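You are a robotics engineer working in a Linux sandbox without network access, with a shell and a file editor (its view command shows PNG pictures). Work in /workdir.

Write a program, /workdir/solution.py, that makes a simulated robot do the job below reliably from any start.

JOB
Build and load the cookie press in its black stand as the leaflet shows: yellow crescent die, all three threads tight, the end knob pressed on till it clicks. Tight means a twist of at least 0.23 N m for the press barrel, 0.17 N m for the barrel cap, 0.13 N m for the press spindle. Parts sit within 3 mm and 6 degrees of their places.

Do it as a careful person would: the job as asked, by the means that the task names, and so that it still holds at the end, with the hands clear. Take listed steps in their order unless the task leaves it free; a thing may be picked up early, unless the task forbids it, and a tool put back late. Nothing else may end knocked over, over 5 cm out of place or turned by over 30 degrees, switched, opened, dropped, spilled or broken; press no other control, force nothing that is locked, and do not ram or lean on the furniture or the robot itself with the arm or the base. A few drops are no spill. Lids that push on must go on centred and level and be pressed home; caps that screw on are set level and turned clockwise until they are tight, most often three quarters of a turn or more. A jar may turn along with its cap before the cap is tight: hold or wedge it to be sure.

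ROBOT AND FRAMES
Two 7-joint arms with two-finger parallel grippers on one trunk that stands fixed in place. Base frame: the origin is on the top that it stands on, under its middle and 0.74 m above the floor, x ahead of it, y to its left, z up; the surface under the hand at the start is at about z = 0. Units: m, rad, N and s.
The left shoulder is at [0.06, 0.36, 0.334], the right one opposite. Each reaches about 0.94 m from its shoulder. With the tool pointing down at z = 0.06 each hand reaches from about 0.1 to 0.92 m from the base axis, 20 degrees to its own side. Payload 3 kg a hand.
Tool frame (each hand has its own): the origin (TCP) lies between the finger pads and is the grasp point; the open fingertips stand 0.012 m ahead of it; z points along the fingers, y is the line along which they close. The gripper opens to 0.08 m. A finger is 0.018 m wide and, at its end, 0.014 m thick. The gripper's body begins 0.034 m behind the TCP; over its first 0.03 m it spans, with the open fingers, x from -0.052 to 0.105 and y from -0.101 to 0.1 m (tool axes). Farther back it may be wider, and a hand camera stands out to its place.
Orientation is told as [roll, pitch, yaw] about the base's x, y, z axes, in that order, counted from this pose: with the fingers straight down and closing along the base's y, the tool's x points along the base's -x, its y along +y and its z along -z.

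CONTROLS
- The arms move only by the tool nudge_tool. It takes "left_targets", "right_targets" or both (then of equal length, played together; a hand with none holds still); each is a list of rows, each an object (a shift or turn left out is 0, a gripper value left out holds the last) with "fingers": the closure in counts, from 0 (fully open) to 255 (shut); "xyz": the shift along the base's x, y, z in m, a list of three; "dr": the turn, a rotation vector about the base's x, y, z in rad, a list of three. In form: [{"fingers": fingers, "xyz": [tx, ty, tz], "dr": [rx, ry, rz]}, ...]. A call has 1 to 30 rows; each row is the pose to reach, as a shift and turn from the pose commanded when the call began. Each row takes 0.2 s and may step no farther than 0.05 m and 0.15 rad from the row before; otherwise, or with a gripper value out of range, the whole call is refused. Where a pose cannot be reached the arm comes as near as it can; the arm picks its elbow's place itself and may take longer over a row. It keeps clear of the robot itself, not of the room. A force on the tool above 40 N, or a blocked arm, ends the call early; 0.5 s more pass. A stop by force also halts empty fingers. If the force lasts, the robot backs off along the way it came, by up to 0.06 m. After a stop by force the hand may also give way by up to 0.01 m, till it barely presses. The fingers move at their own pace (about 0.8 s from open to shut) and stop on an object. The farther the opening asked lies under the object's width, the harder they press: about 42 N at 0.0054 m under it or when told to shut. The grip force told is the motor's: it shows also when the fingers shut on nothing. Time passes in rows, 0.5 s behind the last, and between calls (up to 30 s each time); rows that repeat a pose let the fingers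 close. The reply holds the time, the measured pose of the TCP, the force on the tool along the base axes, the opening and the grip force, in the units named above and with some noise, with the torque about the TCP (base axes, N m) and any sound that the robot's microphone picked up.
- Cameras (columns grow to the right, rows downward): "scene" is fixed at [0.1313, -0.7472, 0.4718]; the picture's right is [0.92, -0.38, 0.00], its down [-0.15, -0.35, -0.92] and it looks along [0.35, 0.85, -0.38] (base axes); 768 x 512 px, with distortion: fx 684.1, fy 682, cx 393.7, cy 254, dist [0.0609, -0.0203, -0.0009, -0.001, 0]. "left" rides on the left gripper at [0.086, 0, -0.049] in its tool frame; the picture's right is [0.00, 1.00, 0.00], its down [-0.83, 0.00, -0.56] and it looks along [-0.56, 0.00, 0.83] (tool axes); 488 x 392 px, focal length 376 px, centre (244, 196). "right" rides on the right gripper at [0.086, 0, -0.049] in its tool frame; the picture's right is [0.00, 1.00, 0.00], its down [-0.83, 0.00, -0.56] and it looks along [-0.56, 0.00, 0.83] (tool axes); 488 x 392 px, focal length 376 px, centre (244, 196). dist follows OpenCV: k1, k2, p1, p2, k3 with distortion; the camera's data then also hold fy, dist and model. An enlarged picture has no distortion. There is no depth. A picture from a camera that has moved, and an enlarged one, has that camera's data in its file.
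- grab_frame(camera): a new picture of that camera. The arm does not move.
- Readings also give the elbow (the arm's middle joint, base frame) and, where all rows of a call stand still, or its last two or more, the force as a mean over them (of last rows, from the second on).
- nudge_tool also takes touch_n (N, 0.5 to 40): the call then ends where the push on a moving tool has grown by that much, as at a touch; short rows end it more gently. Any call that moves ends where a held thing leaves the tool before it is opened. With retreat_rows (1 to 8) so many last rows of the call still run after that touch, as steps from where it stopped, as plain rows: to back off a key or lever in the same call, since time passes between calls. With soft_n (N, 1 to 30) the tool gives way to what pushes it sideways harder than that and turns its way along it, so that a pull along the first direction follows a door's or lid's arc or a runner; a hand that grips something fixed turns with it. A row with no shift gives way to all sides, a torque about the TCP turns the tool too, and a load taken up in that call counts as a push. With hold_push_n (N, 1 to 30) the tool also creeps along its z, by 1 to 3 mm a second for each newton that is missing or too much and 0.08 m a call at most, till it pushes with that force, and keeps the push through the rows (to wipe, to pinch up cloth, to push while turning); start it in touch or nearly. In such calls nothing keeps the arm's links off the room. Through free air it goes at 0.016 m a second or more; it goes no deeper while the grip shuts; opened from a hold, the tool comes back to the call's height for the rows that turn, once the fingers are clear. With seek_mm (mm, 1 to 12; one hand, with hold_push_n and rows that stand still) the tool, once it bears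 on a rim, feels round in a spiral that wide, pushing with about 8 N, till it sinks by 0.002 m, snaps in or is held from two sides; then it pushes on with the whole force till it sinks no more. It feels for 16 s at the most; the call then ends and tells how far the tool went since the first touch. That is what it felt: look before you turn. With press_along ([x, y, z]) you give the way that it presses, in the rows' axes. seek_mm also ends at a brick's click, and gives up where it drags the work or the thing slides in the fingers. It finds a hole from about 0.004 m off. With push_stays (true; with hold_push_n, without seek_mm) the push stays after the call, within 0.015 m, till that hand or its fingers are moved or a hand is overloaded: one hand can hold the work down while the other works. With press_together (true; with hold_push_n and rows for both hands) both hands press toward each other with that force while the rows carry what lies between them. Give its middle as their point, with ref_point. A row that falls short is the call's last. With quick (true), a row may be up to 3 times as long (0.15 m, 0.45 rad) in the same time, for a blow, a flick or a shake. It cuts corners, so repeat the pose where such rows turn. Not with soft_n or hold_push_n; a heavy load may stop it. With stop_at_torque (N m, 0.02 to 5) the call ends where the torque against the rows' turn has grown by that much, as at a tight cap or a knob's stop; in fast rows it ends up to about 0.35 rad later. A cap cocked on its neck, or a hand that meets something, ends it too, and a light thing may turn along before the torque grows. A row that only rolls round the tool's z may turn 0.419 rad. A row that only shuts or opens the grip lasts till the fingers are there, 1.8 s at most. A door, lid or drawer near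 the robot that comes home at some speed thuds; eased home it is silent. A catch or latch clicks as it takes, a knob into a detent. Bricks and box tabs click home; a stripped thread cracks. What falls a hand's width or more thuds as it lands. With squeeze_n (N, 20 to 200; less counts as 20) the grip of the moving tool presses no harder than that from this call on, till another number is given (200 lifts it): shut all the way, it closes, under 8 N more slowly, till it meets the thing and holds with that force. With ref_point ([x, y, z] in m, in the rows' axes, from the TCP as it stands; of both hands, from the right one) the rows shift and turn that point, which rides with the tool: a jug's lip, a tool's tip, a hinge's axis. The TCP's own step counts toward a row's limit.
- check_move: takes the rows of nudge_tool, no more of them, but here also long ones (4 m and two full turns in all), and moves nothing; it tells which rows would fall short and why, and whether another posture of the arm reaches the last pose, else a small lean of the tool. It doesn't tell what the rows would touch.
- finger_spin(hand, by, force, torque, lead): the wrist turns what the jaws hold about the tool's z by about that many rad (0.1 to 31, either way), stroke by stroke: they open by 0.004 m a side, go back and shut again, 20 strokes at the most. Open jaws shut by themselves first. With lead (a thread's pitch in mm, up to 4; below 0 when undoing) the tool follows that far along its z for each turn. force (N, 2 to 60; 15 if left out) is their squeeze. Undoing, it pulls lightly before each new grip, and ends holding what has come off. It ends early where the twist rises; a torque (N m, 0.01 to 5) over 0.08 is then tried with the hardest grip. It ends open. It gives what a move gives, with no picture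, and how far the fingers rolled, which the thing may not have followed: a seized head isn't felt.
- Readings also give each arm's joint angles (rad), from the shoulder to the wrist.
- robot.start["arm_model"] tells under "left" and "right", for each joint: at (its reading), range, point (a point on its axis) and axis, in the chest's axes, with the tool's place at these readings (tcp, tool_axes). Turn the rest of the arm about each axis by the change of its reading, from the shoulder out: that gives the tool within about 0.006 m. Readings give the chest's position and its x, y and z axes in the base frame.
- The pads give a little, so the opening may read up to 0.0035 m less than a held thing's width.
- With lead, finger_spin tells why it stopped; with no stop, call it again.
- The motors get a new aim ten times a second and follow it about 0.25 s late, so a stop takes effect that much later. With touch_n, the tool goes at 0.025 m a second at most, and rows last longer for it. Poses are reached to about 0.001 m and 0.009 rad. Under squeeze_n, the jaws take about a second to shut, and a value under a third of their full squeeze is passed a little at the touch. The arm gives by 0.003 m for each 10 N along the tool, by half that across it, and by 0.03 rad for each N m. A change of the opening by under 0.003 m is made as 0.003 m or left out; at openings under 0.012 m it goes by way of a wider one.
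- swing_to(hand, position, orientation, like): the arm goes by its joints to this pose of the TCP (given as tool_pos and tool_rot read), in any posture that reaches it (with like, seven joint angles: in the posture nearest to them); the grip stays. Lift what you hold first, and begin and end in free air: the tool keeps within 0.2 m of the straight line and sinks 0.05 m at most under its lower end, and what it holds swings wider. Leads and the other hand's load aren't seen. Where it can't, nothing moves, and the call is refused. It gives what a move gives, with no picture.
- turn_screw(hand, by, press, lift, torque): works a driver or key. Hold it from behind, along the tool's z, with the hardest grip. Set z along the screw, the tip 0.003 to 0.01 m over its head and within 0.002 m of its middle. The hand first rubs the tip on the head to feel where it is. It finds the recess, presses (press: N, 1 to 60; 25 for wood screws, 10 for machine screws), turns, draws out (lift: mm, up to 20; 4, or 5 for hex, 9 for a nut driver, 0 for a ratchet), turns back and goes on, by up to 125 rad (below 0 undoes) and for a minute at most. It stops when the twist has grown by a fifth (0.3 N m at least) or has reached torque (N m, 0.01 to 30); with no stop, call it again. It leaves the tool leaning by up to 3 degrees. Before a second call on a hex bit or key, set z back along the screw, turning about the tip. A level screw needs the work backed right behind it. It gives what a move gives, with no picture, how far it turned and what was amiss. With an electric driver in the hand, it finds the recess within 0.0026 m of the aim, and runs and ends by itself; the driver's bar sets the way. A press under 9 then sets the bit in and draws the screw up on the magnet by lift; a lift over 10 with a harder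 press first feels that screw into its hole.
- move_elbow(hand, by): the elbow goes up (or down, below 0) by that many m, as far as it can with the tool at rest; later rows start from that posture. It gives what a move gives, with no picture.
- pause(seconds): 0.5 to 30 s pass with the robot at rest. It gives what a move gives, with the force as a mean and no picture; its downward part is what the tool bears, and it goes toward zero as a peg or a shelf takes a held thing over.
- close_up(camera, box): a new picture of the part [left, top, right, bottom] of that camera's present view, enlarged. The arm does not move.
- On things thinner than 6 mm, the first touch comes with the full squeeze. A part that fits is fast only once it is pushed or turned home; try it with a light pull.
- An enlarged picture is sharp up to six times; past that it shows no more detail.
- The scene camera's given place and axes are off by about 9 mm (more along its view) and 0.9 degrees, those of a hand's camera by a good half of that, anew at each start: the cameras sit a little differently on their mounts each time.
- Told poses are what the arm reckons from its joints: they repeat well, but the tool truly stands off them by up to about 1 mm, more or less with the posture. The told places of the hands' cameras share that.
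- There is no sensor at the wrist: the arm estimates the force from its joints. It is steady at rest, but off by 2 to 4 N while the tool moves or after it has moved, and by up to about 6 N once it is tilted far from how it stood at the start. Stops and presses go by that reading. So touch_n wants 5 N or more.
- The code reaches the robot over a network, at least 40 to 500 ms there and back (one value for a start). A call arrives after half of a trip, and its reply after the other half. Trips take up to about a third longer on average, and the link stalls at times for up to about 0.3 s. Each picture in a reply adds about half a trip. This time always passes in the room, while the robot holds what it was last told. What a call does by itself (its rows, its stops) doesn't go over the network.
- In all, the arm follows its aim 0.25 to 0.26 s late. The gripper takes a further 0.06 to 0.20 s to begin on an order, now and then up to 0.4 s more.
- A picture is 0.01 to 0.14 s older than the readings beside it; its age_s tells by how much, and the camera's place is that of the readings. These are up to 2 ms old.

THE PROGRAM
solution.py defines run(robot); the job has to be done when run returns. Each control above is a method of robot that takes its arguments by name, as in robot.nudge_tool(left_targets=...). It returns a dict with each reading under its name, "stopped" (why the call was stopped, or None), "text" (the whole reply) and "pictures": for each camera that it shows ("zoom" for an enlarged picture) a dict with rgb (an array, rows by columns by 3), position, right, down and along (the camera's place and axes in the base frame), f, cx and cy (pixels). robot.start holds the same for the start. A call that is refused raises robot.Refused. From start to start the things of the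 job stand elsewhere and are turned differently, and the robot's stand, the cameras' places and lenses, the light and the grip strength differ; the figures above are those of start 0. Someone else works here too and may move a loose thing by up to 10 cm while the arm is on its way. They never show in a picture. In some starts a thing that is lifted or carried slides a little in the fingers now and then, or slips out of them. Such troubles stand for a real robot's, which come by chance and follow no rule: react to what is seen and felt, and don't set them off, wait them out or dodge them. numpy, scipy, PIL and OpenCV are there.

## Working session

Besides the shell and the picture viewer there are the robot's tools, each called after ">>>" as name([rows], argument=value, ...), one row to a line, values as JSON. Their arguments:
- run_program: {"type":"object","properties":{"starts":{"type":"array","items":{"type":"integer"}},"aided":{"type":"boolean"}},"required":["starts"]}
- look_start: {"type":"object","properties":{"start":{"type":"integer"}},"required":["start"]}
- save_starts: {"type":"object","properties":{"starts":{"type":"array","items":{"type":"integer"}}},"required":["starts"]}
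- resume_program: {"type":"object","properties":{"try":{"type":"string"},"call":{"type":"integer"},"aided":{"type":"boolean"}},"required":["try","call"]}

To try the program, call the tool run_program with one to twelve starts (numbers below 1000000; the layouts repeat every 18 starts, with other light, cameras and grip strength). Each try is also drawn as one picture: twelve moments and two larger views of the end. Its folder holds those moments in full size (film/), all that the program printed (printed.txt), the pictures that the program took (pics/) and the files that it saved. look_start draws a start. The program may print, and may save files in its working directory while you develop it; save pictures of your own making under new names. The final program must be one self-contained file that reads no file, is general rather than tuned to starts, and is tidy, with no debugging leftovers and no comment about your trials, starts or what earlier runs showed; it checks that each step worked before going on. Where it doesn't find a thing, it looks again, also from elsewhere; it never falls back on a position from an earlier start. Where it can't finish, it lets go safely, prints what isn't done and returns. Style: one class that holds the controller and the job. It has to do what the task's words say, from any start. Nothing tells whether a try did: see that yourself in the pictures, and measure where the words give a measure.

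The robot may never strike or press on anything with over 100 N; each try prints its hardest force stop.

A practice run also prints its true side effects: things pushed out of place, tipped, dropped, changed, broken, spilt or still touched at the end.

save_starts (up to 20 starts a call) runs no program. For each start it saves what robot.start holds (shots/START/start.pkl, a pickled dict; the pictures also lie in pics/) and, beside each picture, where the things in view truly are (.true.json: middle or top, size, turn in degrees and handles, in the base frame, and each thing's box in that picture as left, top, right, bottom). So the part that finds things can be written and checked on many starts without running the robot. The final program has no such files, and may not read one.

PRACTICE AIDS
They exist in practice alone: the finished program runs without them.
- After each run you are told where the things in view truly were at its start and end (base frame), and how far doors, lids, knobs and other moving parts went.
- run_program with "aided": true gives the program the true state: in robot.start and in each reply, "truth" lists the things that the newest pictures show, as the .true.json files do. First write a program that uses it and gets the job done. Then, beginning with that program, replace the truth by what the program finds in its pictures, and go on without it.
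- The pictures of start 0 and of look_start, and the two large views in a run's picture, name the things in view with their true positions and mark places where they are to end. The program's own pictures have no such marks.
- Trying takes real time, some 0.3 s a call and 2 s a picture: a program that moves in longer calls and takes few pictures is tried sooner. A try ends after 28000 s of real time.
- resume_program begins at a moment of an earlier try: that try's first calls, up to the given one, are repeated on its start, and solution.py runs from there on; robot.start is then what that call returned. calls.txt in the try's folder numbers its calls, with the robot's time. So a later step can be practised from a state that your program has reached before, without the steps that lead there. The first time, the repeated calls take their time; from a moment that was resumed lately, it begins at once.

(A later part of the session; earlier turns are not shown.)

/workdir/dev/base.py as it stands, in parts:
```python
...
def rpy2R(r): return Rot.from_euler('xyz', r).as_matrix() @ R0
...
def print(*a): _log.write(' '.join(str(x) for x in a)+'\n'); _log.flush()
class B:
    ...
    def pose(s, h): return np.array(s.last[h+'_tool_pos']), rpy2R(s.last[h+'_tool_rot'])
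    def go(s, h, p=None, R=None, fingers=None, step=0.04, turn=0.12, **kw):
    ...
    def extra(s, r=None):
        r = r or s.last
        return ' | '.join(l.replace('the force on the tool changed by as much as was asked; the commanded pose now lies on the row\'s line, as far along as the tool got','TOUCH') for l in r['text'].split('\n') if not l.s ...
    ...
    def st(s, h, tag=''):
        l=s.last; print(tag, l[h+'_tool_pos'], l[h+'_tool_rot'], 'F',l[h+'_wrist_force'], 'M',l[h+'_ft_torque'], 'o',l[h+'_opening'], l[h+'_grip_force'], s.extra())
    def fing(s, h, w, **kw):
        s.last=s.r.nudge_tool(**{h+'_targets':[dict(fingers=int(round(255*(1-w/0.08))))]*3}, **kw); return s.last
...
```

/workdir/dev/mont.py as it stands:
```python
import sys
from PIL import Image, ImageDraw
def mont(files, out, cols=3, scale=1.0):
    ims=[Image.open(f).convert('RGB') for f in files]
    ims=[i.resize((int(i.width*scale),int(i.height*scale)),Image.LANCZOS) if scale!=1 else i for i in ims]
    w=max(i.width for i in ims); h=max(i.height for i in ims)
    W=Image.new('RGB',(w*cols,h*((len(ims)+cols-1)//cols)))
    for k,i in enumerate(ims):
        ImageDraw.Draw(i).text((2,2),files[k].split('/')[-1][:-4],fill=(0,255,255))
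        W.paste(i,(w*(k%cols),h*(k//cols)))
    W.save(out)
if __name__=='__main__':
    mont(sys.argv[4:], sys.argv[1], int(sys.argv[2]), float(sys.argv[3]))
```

>>> resume_program(try="011_start3", call=187, aided=true)

```text
start 3: the program ran to its end; ended at 733 s after 57 calls; force stops 0; side effects: none; picture: runs/013_start3/film.png
truly, at the start (base frame, m): nose ring middle [0.344, 0.008, 0.01], turned 130.0 degrees; crescent die middle [0.185, 0.13, 0.018], turned -94.0 degrees; dough log middle [0.31, 0.143, 0.034], turned 176.0 degrees; press piston middle [0.255, -0.417, 0.024], turned -9.0 degrees; cross handle middle [0.281, -0.156, 0.015], turned 149.0 degrees; press barrel middle [0.275, 0.209, 0.056], turned -94.0 degrees; barrel cap middle [0.171, -0.182, 0.02], turned -85.0 degrees; press spindle middle [0.31, -0.36, 0.063], turned -90.0 degrees; end knob middle [0.365, -0.184, 0.012], turned -173.0 degrees; cookie press leaflet middle [0.523, 0.025, 0.133], turned -84.0 degrees; spindle board middle [0.27, -0.275, 0.019], turned -90.0 degrees
truly, at the end (base frame, m): nose ring middle [0.28, -0.071, 0.016], turned 150.0 degrees; crescent die middle [0.279, -0.07, 0.011], turned -94.0 degrees; dough log middle [0.283, -0.072, 0.039], turned 174.0 degrees; cross handle middle [0.283, -0.155, 0.015], turned 150.0 degrees; press barrel middle [0.28, -0.071, 0.06], turned -111.0 degrees; barrel cap middle [0.28, -0.071, 0.112], turned 116.0 degrees; press spindle middle [0.28, -0.071, 0.16], turned 13.0 degrees; end knob middle [0.28, -0.071, 0.214], turned -171.0 degrees; cookie press leaflet middle [0.523, 0.025, 0.133], turned -84.0 degrees; die board middle [0.23, 0.127, 0.008], turned -94.0 degrees; spindle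 board middle [0.273, -0.274, 0.019], turned -89.0 degrees
```

```bash
cd /workdir; d=$(ls -d runs/* | tail -1); cut -c1-400 $d/log.txt; python3 dev/mont.py m.png 6 0.6 $(ls $d/pics/*zoom.png | tail -n 6); tail -1 $d/calls.txt
```

```text
[0.421, 0.087, 0.478, 2.044, 0.353, 1.354, 0.773] [0.183, -1.08, -0.974, 2.279, -0.82, 1.646, 0.501] [0.1359, 0.284, 0.6421] [-0.1799, -0.474, 0.5238]
[-0.77139573 -1.22885033  1.38737751  1.89058361  1.18880047  1.62857605
  1.74567839] [[[0.06, 0.36, 0.33], [0.06, 0.36, 0.33], [-0.15, 0.15, 0.44], [-0.09, 0.1, 0.45], [0.22, -0.13, 0.51], [0.22, -0.13, 0.51], [0.3, -0.17, 0.4]]]
ok [-0.75, -0.572, 1.719, 1.951, 0.618, 1.175, 2.037]
[-0.737, -0.599, 1.696, 1.951, 0.646, 1.189, 2.021] 
[-0.716, -0.887, 1.548, 1.932, 0.913, 1.361, 2.07] left hand out of reach, approached as far as the arm can: row 3 (row 3: the arm would meet the robot's body; short by 0.003 m and 0.157 rad)
at [0.2979, -0.1682, 0.2976] [0.0, -0.002, 1.52] F [1.0, 0.9, 0.8] M [-0.16, 0.15, -0.12] o 0.0503 0.1 left hand out of reach, approached as far as the arm can: row 1 (row 1: the arm would meet the robot's body; short by 0.015 m and 0.052 rad)
gripped [0.2979, -0.1682, 0.2975] [0.0, -0.002, 1.52] F [1.0, 0.9, 0.8] M [-0.17, 0.15, -0.09] o 0.0 28.6 
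lifted [0.2899, -0.1596, 0.2602] [0.0, 0.0, 1.52] F [1.5, 0.1, 1.3] M [-0.11, 0.12, 0.01] o 0.0 29.2 
    cross handle ([0.283, -0.155, 0.015], 150.0, 0)
touch [0.2901, -0.1596, 0.2604] [0.0, -0.002, 1.52] F [1.6, 0.0, 1.3] M [-0.09, 0.11, 0.0] o 0.0 28.7 left hand out of reach, approached as far as the arm can: row 2 (row 2: the arm would meet the robot's body; short by 0.006 m and 0.052 rad)
    cross handle ([0.283, -0.155, 0.015], 150.0, 0)
seek [0.2901, -0.1588, 0.2388] [0.0, -0.002, 1.52] F [1.3, 1.5, 0.2] M [-0.32, 0.23, -0.07] o 0.0 27.9 stops so far: 1 | stopped in row 9 (left hand): the arm was blocked (arm near the robot's body); the commanded pose is now the measured one
    cross handle ([0.283, -0.155, 0.015], 150.0, 0)
    cross handle ([0.283, -0.155, 0.015], 150.0, 0)
at [0.3695, -0.1846, 0.0198] [0.002, 0.489, 0.002] F [1.9, -0.8, 2.0] M [-0.02, 0.15, -0.11] o 0.0402 0.1 stops so far: 1
gripped [0.3696, -0.1846, 0.0198] [0.001, 0.487, 0.002] F [2.1, -0.7, 2.2] M [-0.04, 0.14, -0.1] o 0.0191 26.8 stops so far: 1
lifted [0.3699, -0.183, 0.1503] [0.001, 0.487, 0.002] F [0.6, -1.5, -0.1] M [0.07, 0.09, -0.11] o 0.0191 27.0 stops so far: 1
    end knob ([0.28, -0.07, 0.231], -171.0, 3)
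touch [0.2799, -0.0706, 0.2236] [-0.004, 0.0, 0.0] F [2.6, 1.2, 2.3] M [-0.21, 0.21, 0.05] o 0.0191 26.4 stops so far: 1 | stopped in row 8 (left hand): TOUCH
    end knob ([0.281, -0.071, 0.215], -171.0, 3)
push10 [0.2798, -0.0707, 0.2232] [-0.004, -0.002, 0.0] F [-0.1, 2.0, 11.1] M [-0.19, 0.01, 0.03] o 0.0191 27.0 stops so far: 1
    end knob ([0.281, -0.071, 0.215], -171.0, 3)
push15 [0.2798, -0.0708, 0.2223] [-0.004, -0.002, 0.0] F [0.7, 2.8, 14.3] M [-0.15, 0.12, 0.02] o 0.0191 26.9 heard: snap | stops so far: 1
    end knob ([0.281, -0.071, 0.214], -171.0, 1)
push20 [0.2804, -0.0711, 0.2219] [-0.005, -0.002, 0.0] F [-0.4, 2.2, 19.2] M [-0.1, 0.11, 0.0] o 0.0191 27.5 stops so far: 1
    end knob ([0.281, -0.071, 0.214], -171.0, 1)
push28 [0.2801, -0.0712, 0.2215] [-0.003, -0.004, 0.0] F [-0.5, 4.8, 27.2] M [-0.05, 0.06, 0.01] o 0.0191 27.1 stops so far: 1
    end knob ([0.281, -0.072, 0.214], -171.0, 0)
    end knob ([0.28, -0.071, 0.214], -171.0, 0)
244 733.1 s grab_frame
```

```bash
cd /workdir
cat dev/base.py > solution.py; cat >> solution.py <<'EOF'
def run(robot):
    b = B(robot); b.last=robot.pause(seconds=0.5); h='left'
    print(b.last.keys(), b.last["left joints allow a turn about the tool's z of"] if "left joints allow a turn about the tool's z of" in b.last else '')
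    b.go(h,b.pose(h)[0],rpy2R([0,0,-0.5]))
    b.fing(h,0,squeeze_n=60); b.st(h)
    def turn(a):
        b.last=robot.nudge_tool(left_targets=[dict(dr=[0,0,a])]*4)
        t=[t for t in robot.grab_frame(camera='left')['truth'] if t['name'] in('press barrel','nose ring')]
        print(round(np.degrees(b.last['left_tool_rot'][2]),1), b.last['left_ft_torque'][2], b.last['left_wrist_force'], [x['yaw'] for x in t], b.extra())
    for i in range(4): turn(0.15)
    for i in range(26): turn(-0.06)
EOF
```

```text
(no output)
```

>>> resume_program(try="006_start3", call=63, aided=true)

```text
start 3: the program ran to its end; ended at 226 s after 63 calls; force stops 0; side effects: press barrel is still touched; picture: runs/014_start3/film.png
truly, at the start (base frame, m): nose ring middle [0.344, 0.008, 0.01], turned 130.0 degrees; crescent die middle [0.185, 0.13, 0.018], turned -94.0 degrees; dough log middle [0.31, 0.143, 0.034], turned 176.0 degrees; press piston middle [0.255, -0.417, 0.024], turned -9.0 degrees; cross handle middle [0.281, -0.156, 0.015], turned 149.0 degrees; press barrel middle [0.275, 0.209, 0.056], turned -94.0 degrees; barrel cap middle [0.171, -0.182, 0.02], turned -85.0 degrees; press spindle middle [0.31, -0.36, 0.063], turned -90.0 degrees; end knob middle [0.365, -0.184, 0.012], turned -173.0 degrees; cookie press leaflet middle [0.523, 0.025, 0.133], turned -84.0 degrees; spindle board middle [0.27, -0.275, 0.019], turned -90.0 degrees
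truly, at the end (base frame, m): nose ring middle [0.28, -0.07, 0.016], turned 148.0 degrees; crescent die middle [0.279, -0.07, 0.011], turned -97.0 degrees; dough log middle [0.31, 0.143, 0.034], turned 176.0 degrees; cross handle middle [0.281, -0.156, 0.015], turned 149.0 degrees; press barrel middle [0.28, -0.07, 0.061], turned -117.0 degrees; barrel cap middle [0.171, -0.182, 0.02], turned -85.0 degrees; press spindle middle [0.31, -0.36, 0.063], turned -90.0 degrees; end knob middle [0.365, -0.184, 0.012], turned -173.0 degrees; die board middle [0.23, 0.127, 0.008], turned -94.0 degrees; spindle board middle [0.27, -0.275, 0.019], turned -90.0 degrees; cookie press leaflet middle [0.523, 0.025, 0.133], turned -84.0 degrees; thumb nut middle [0.41, 0.32, 0.008], turned -90.0 degrees; upper bearing block middle [0.343, 0.355, 0.019], turned -90.0 degrees
```

```bash
cd /workdir; d=$(ls -d runs/* | tail -1); cut -c1-200 $d/log.txt
```

```text
dict_keys(['stopped', 'text', 'clock', 'left_tool_pos', 'left_tool_rot', 'left_wrist_force', 'left_mean force', 'left_ft_torque', 'left_opening', 'left_grip_force', 'left_joint angles', 'left_elbow', 
 [0.2803, -0.0698, 0.0942] [0.0, 0.0, -0.501] F [0.2, 1.1, 0.2] M [-0.19, 0.05, -0.08] o 0.0449 36.9 
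-20.8 -0.4 [3.6, -1.0, 0.5] [152.0, -96.0] 
-11.7 -0.13 [2.2, -0.8, 0.7] [152.0, -87.0] 
-3.3 -0.02 [0.7, 0.5, -0.2] [152.0, -78.0] 
5.5 -0.03 [0.5, -0.1, 0.6] [152.0, -70.0] 
1.9 -0.02 [1.7, -0.2, 0.6] [149.0, -73.0] 
-1.4 -0.01 [1.3, 0.3, 0.7] [149.0, -76.0] 
-4.8 0.03 [2.1, 0.3, -0.4] [148.0, -80.0] 
-8.3 -0.03 [0.6, 0.7, -0.3] [148.0, -83.0] 
-11.6 0.04 [1.6, 0.2, 0.4] [148.0, -87.0] 
-15.1 0.01 [1.8, -0.5, -0.5] [148.0, -90.0] 
-18.5 -0.03 [2.2, 0.1, -0.4] [148.0, -93.0] 
-21.8 0.05 [0.5, 0.2, 0.2] [148.0, -97.0] 
-24.8 0.17 [0.7, 0.2, 0.1] [148.0, -100.0] 
-27.8 0.37 [1.9, -2.7, -0.3] [148.0, -103.0] 
-31.0 0.61 [-0.6, -0.2, -0.4] [148.0, -106.0] 
-34.2 0.84 [1.0, -0.6, 0.6] [148.0, -109.0] 
-37.1 1.05 [2.7, -3.8, 0.0] [148.0, -112.0] 
-40.7 0.99 [-0.8, -0.1, 0.7] [148.0, -112.0] 
-44.1 0.87 [0.2, -1.7, 0.0] [148.0, -114.0] 
-47.7 1.1 [1.8, -2.1, 1.0] [148.0, -114.0] 
-51.1 0.91 [0.5, -3.2, 0.4] [148.0, -115.0] 
-54.5 0.9 [0.4, -0.4, 3.7] [148.0, -115.0] 
-58.2 0.89 [1.2, -1.7, 4.5] [148.0, -115.0] 
-62.2 0.61 [1.4, -0.9, 1.4] [148.0, -115.0] 
-65.2 0.74 [-0.5, 0.8, 3.8] [148.0, -116.0] 
-69.4 0.5 [-0.3, 0.8, 1.1] [148.0, -116.0] 
-71.5 1.08 [-0.4, -0.8, 4.2] [148.0, -116.0] 
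-75.2 0.9 [-1.4, -2.9, 2.8] [148.0, -116.0] 
-78.6 0.92 [-1.3, -1.4, 3.6] [148.0, -116.0] 
-81.7 1.28 [-0.5, -3.6, 1.8] [148.0, -117.0] 
```

```bash
cd /workdir
cat > /tmp/t.py <<'EOF'
import json, numpy as np, cv2
from scipy.spatial.transform import Rotation as Rot
x=np.array([1.02,-6.04,4.17,0.2,-17.26,7.93])*1e-3
def cam(f):
    p=json.load(open(f)); A=np.array([p['right'],p['down'],p['along']]).T
    return np.array(p['position'])+A@x[:3], A@Rot.from_rotvec(x[3:6]).as_matrix(),p
L=np.array([0.599,0.027,0]); Rl=Rot.from_euler('z',3,degrees=True).as_matrix()
for n,(u,v),z in (('004',(170,221),0),('006',(475,155),0),('011',(198,347),0.265)):
    c,A,p=cam(f'runs/002_start2/pics/{n}_zoom.json'); r=A@[(u+.5-p['cx'])/p['f'],(v+.5-p['cy'])/p['f'],1]
    print(((c+r*(z-c[2])/r[2]-L)@Rl).round(4))
c,A,p=cam('runs/002_start2/pics/003_right.json'); im=cv2.imread('runs/002_start2/pics/003_right.png')
lean=np.radians(30)
s,t=np.meshgrid(np.arange(0.23,-0.23,-0.0005),np.arange(0.32,-0.01,-0.0005))
X=np.stack([-0.0965+t*np.sin(lean),s,t*np.cos(lean)],-1)@Rl.T+L
q=(X-c)@A; uv=(q[...,:2]/q[...,2:]*p['f']+[p['cx']-.5,p['cy']-.5]).astype(np.float32)
o=cv2.remap(im,uv[...,0],uv[...,1],cv2.INTER_CUBIC)
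for k in np.arange(-0.2,0.21,0.05): cv2.putText(o,'%.2f'%k,(int((0.23-k)/0.0005)-2,655),0,0.4,(255,0,0)); cv2.line(o,(int((0.23-k)/0.0005),635),(int((0.23-k)/0.0005),645),(255,0,0))
for k in np.arange(0,0.31,0.05): cv2.putText(o,'-%.2f'%k,(0,int((0.32-k)/0.0005)+4),0,0.4,(255,0,0))
cv2.imwrite('m.png',o)
EOF
python3 /tmp/t.py
```

```text
[-0.0921 -0.214   0.    ]
[-0.0935  0.2096  0.    ]
[ 0.0588 -0.2129  0.265 ]
```

View /workdir/m.png

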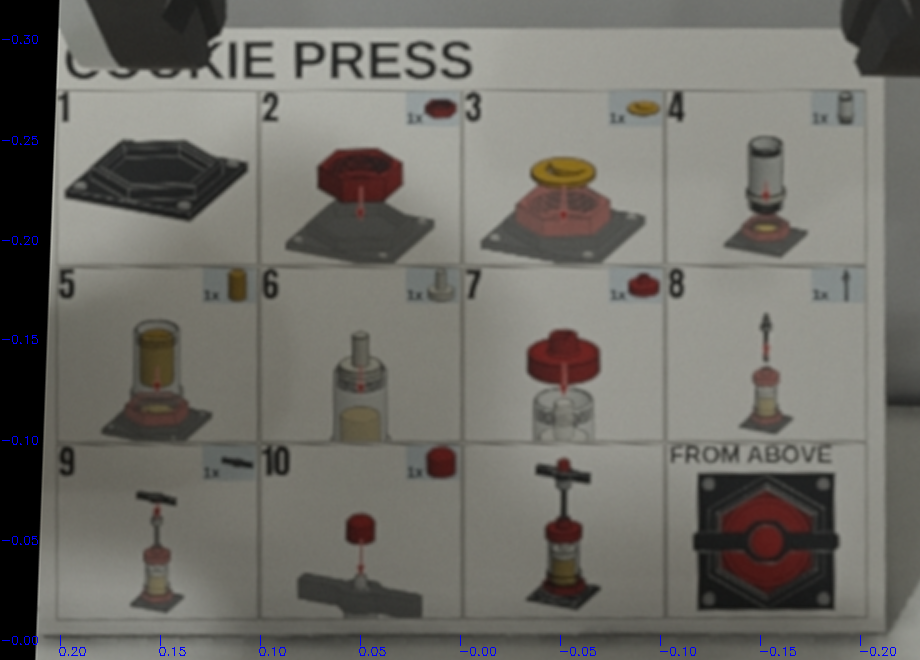

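```bash
cd /workdir; ls; ls dev runs
```

```text
dev
m.png
m0.png
m1.png
m2.png
pics
runs
shots
solution.py
start0
dev:
am.py
base.py
cal1.py
kin.py
mont.py
show.sh

runs:
002_start2
003_start2
004_start2
005_start3
006_start3
007_start3
008_start3
009_start3
010_start3
011_start3
012_start3
013_start3
014_start3
```

```bash
cd /workdir; cat dev/base.py; cat dev/kin.py; cat dev/show.sh; cat dev/mont.py; cat dev/cal1.py
```

```text
import numpy as np, cv2, json, pickle
from scipy.spatial.transform import Rotation as Rot
R0 = np.diag([-1., 1., -1.])
def rpy2R(r): return Rot.from_euler('xyz', r).as_matrix() @ R0
def R2rpy(R): return Rot.from_matrix(R @ R0.T).as_euler('xyz')
def rv(v): return Rot.from_rotvec(v).as_matrix()
_log=open('log.txt','w')
def print(*a): _log.write(' '.join(str(x) for x in a)+'\n'); _log.flush()
class B:
    def __init__(s, robot):
        s.r = robot; s.last = robot.start; s.pics=[]
    def pose(s, h): return np.array(s.last[h+'_tool_pos']), rpy2R(s.last[h+'_tool_rot'])
    def go(s, h, p=None, R=None, fingers=None, step=0.04, turn=0.12, **kw):
        p0, Ra = s.pose(h)
        p = p0 if p is None else np.array(p, float); R = Ra if R is None else R
        d = p - p0; w = Rot.from_matrix(R @ Ra.T).as_rotvec()
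        n = int(max(1, np.ceil(np.linalg.norm(d)/step), np.ceil(np.linalg.norm(w)/turn)))
        done = 0
        while done < n:
            m = min(30, n-done)
            rows = [dict(xyz=list(d*(i+1)/n), dr=list(w*(i+1)/n)) for i in range(m)]
            if fingers is not None:
                for r in rows: r['fingers'] = fingers
            s.last = s.r.nudge_tool(**{h+'_targets': rows}, **kw)
            done += m
            if s.last['stopped']:
                return s.last
        return s.last
    def extra(s, r=None):
        r = r or s.last
        return ' | '.join(l.replace('the force on the tool changed by as much as was asked; the commanded pose now lies on the row\'s line, as far along as the tool got','TOUCH') for l in r['text'].split('\n') if not l.startswith(('left_','right_','chest','clock','left joints','right joints')))
    def zoom(s, h, P, size):
        p, R = s.pose(h)
        c = p + R @ np.array([0.086,0,-0.049])
        ax = R @ np.array([[0,1,0],[-0.8265,0,-0.563],[-0.563,0,0.8265]]).T
        q = ax.T @ (np.array(P)-c)
        u, v = 244+375.6*q[0]/q[2], 196+375.6*q[1]/q[2]
        w = max(375.6*size/q[2]/2, 33)
        box = [u-w*1.245, v-w, u+w*1.245, v+w]
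        box = [int(np.clip(x,0,m)) for x,m in zip(box,[488,392,488,392])]
        r = s.r.close_up(camera=h, box=box)
        s.pics.append(dict(r['pictures']['zoom'], hand=h, tp=p, tR=R, q=s.last[h+'_joint angles']))
        return r
    def view(s, h, P, dist, pitch, yaw=0):
        R = rpy2R([0,pitch,yaw])
        al = R @ np.array([-0.563,0,0.8265])
        c = np.array(P) - al*dist
        return s.go(h, c - R @ np.array([0.086,0,-0.049]), R)
    def tr(s, n, h='left'):
        t=None
        for c in (h,'scene'):
            r=s.r.grab_frame(camera=c)
            t=[t for t in r.get('truth',[]) if t['name']==n]
            if t: t=t[0]; break
        print('   ',n,t and (t['centre'],t['yaw'],t['tilt'])); return t
    def st(s, h, tag=''):
        l=s.last; print(tag, l[h+'_tool_pos'], l[h+'_tool_rot'], 'F',l[h+'_wrist_force'], 'M',l[h+'_ft_torque'], 'o',l[h+'_opening'], l[h+'_grip_force'], s.extra())
    def fing(s, h, w, **kw):
        s.last=s.r.nudge_tool(**{h+'_targets':[dict(fingers=int(round(255*(1-w/0.08))))]*3}, **kw); return s.last
    def fine(s,h,p,R):
        s.go(h,p,R); s.go(h,p,R)
    def up(s):
        for h in ('left','right'): s.go(h,[*s.pose(h)[0][:2],0.38])
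    def pick(s,h,p,yaw,w=0.08,sq=20,zs=0.2,R=None):
        R=rpy2R([0,0,yaw]) if R is None else R; p=np.array(p)
        s.go(h,[*s.pose(h)[0][:2],max(zs,s.pose(h)[0][2])])
        s.go(h,[p[0],p[1],zs],R,fingers=int(255*(1-w/0.08)))
        s.fine(h,p-R[:,2]*0.05,R); s.go(h,p,R,step=0.015); s.st(h,'at')
        s.fing(h,0,squeeze_n=sq); s.st(h,'gripped')
        s.go(h,[p[0],p[1],zs],step=0.02); s.st(h,'lifted')
        return not s.last['stopped']
    def swing(s,h,p,R):
        q=s.k.best(h,p,R,np.array(s.last[h+'_joint angles'])); t=s.last['clock']
        s.last=s.r.swing_to(hand=h,position=list(p),orientation=list(R2rpy(R)),like=list(q))
        print('swing',q.round(2),s.last[h+'_joint angles'],round(s.last['clock']-t,1),s.extra())
class K:
    def __init__(s, start):
        s.m={h:{k:np.array(v,float) for k,v in start['arm_model'][h].items()} for h in ('left','right')}
        s.chest=np.array(start['chest position'])
    def fk(s,h,q):
        m=s.m[h]; q=np.atleast_2d(q); n=len(q)
        R=np.tile(np.eye(3),(n,1,1)); t=np.tile(s.chest,(n,1)); P=[];W=[]
        for i in range(7):
            P.append(R@m['point'][i]+t); W.append(R@m['axis'][i])
            R=R@Rot.from_rotvec(np.outer(q[:,i]-m['at'][i],m['axis'][i])).as_matrix()
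            t=P[-1]-R@m['point'][i]
        return R@m['tcp']+t, R@m['tool_axes'].T, np.stack(P,1), np.stack(W,1)
    def ik(s,h,p,R,q,it=60,pull=0.3):
        m=s.m[h]; lo,hi=m['range'].T; q=np.array(q,float); mid=(lo+hi)/2; half=(hi-lo)/2
        for k in range(it):
            tp,tR,P,W=s.fk(h,q)
            e=np.c_[p-tp,0.3*Rot.from_matrix(R@tR.transpose(0,2,1)).as_rotvec()]
            J=np.concatenate([np.cross(W,tp[:,None]-P),0.3*W],2).transpose(0,2,1)
            Ji=J.transpose(0,2,1)@np.linalg.inv(J@J.transpose(0,2,1)+4e-4*np.eye(6))
            u=(q-mid)/half; g=-pull*u**7*(k<it-10)
            dq=g+(Ji@(e-(J@g[...,None])[...,0])[...,None])[...,0]
            q=np.clip(q+dq*np.minimum(1,0.4/(np.abs(dq).max(1,keepdims=True)+1e-9)),lo+0.03,hi-0.03)
        return q,np.linalg.norm(e,axis=1)
    def best(s,h,p,R,q0,n=60):
        lo,hi=s.m[h]['range'].T
        seeds=np.r_[[q0],np.random.default_rng(0).uniform(lo*.7+hi*.3,lo*.3+hi*.7,(n,7))]
        q,e=s.ik(h,np.array(p),R,seeds); q=q[e<1e-3]
        if not len(q): return None
        mg=np.minimum(q-lo,hi-q).min(1)
        c=np.linalg.norm(q-q0,axis=1)+3*np.maximum(0,0.25-mg)/0.25
        return q[np.argmin(c)]
cd /workdir; d=$(ls -d runs/* | tail -1); cut -c1-${W:-330} $d/log.txt; ls $d/pics/*zoom.png >/dev/null 2>&1 && python3 dev/mont.py m.png ${1:-4} ${2:-0.7} $d/pics/*zoom.png; echo $d; tail -1 $d/calls.txt; date
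import sys
from PIL import Image, ImageDraw
def mont(files, out, cols=3, scale=1.0):
    ims=[Image.open(f).convert('RGB') for f in files]
    ims=[i.resize((int(i.width*scale),int(i.height*scale)),Image.LANCZOS) if scale!=1 else i for i in ims]
    w=max(i.width for i in ims); h=max(i.height for i in ims)
    W=Image.new('RGB',(w*cols,h*((len(ims)+cols-1)//cols)))
    for k,i in enumerate(ims):
        ImageDraw.Draw(i).text((2,2),files[k].split('/')[-1][:-4],fill=(0,255,255))
        W.paste(i,(w*(k%cols),h*(k//cols)))
    W.save(out)
if __name__=='__main__':
    mont(sys.argv[4:], sys.argv[1], int(sys.argv[2]), float(sys.argv[3]))
import pickle, numpy as np, cv2
from scipy.optimize import least_squares
from scipy.spatial.transform import Rotation as Rot
P=pickle.load(open('runs/004_start2/cal.pkl','rb'))
def cam(p,x):
    A=np.array([p['right'],p['down'],p['along']]).T
    u,_,vt=np.linalg.svd(A); A=u@vt
    return p['position']+A@x[:3], A@Rot.from_rotvec(x[3:6]).as_matrix()
def proj(p,x,X):
    c,A=cam(p,x); q=(X-c)@A
    return q[:,:2]/q[:,2:]*p['f']+[p['cx'],p['cy']]
sq=np.array([[1,1],[-1,1],[-1,-1],[1,-1.]])
def screws(s):
    c,sn=np.cos(s[3]),np.sin(s[3]); xy=sq*s[4]@np.array([[c,sn],[-sn,c]])+s[:2]
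    return np.c_[xy,np.full(4,s[2])]
s0=np.array([0.335,0.075,0.007,0,0.034])
obs=[]
for p in P:
    g=cv2.GaussianBlur(p['rgb'].mean(2).astype(np.float32),(0,0),1)
    m=(g>85).astype(np.uint8)
    n,l,st,ce=cv2.connectedComponentsWithStats(m)
    cand=[ce[i] for i in range(1,n) if 80<st[i,4]<1200]
    uv=proj(p,np.zeros(6),screws(s0))
    o=[]
    for k in range(4):
        d=[np.linalg.norm(c-uv[k]) for c in cand]
        if d and min(d)<70:o.append((k,cand[int(np.argmin(d))]))
    obs.append(o)
print([len(o) for o in obs])
for h in ('right','left'):
  for sel in (range(11),range(6),range(8)):
    idx=[i for i,p in enumerate(P) if p['hand']==h]; idx=[idx[i] for i in sel]
    def res(x):
        X=screws(x[6:]);r=[]
        for i in idx:
            uv=proj(P[i],x[:6],X)
            for k,c in obs[i]: r+=list((uv[k]+0.0-c-0.5)/P[i]['f']*np.linalg.norm(P[i]['position']-X[k])*1e3)
        return np.r_[r,x[:3]*10,x[3:6]*5]
    o=least_squares(res,np.r_[np.zeros(6),s0],loss='soft_l1',f_scale=0.3)
    print(h,len(idx),np.round(o.x*1e3,2),'rms',np.sqrt(np.mean(o.fun**2)))
    if len(idx)==11:
        k=0
        for i in idx:
            n=2*len(obs[i]); print('   ',np.round(o.fun[k:k+n].reshape(-1,2).mean(0),2),np.round(o.fun[k:k+n].reshape(-1,2).std(0),2)); k+=n
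```

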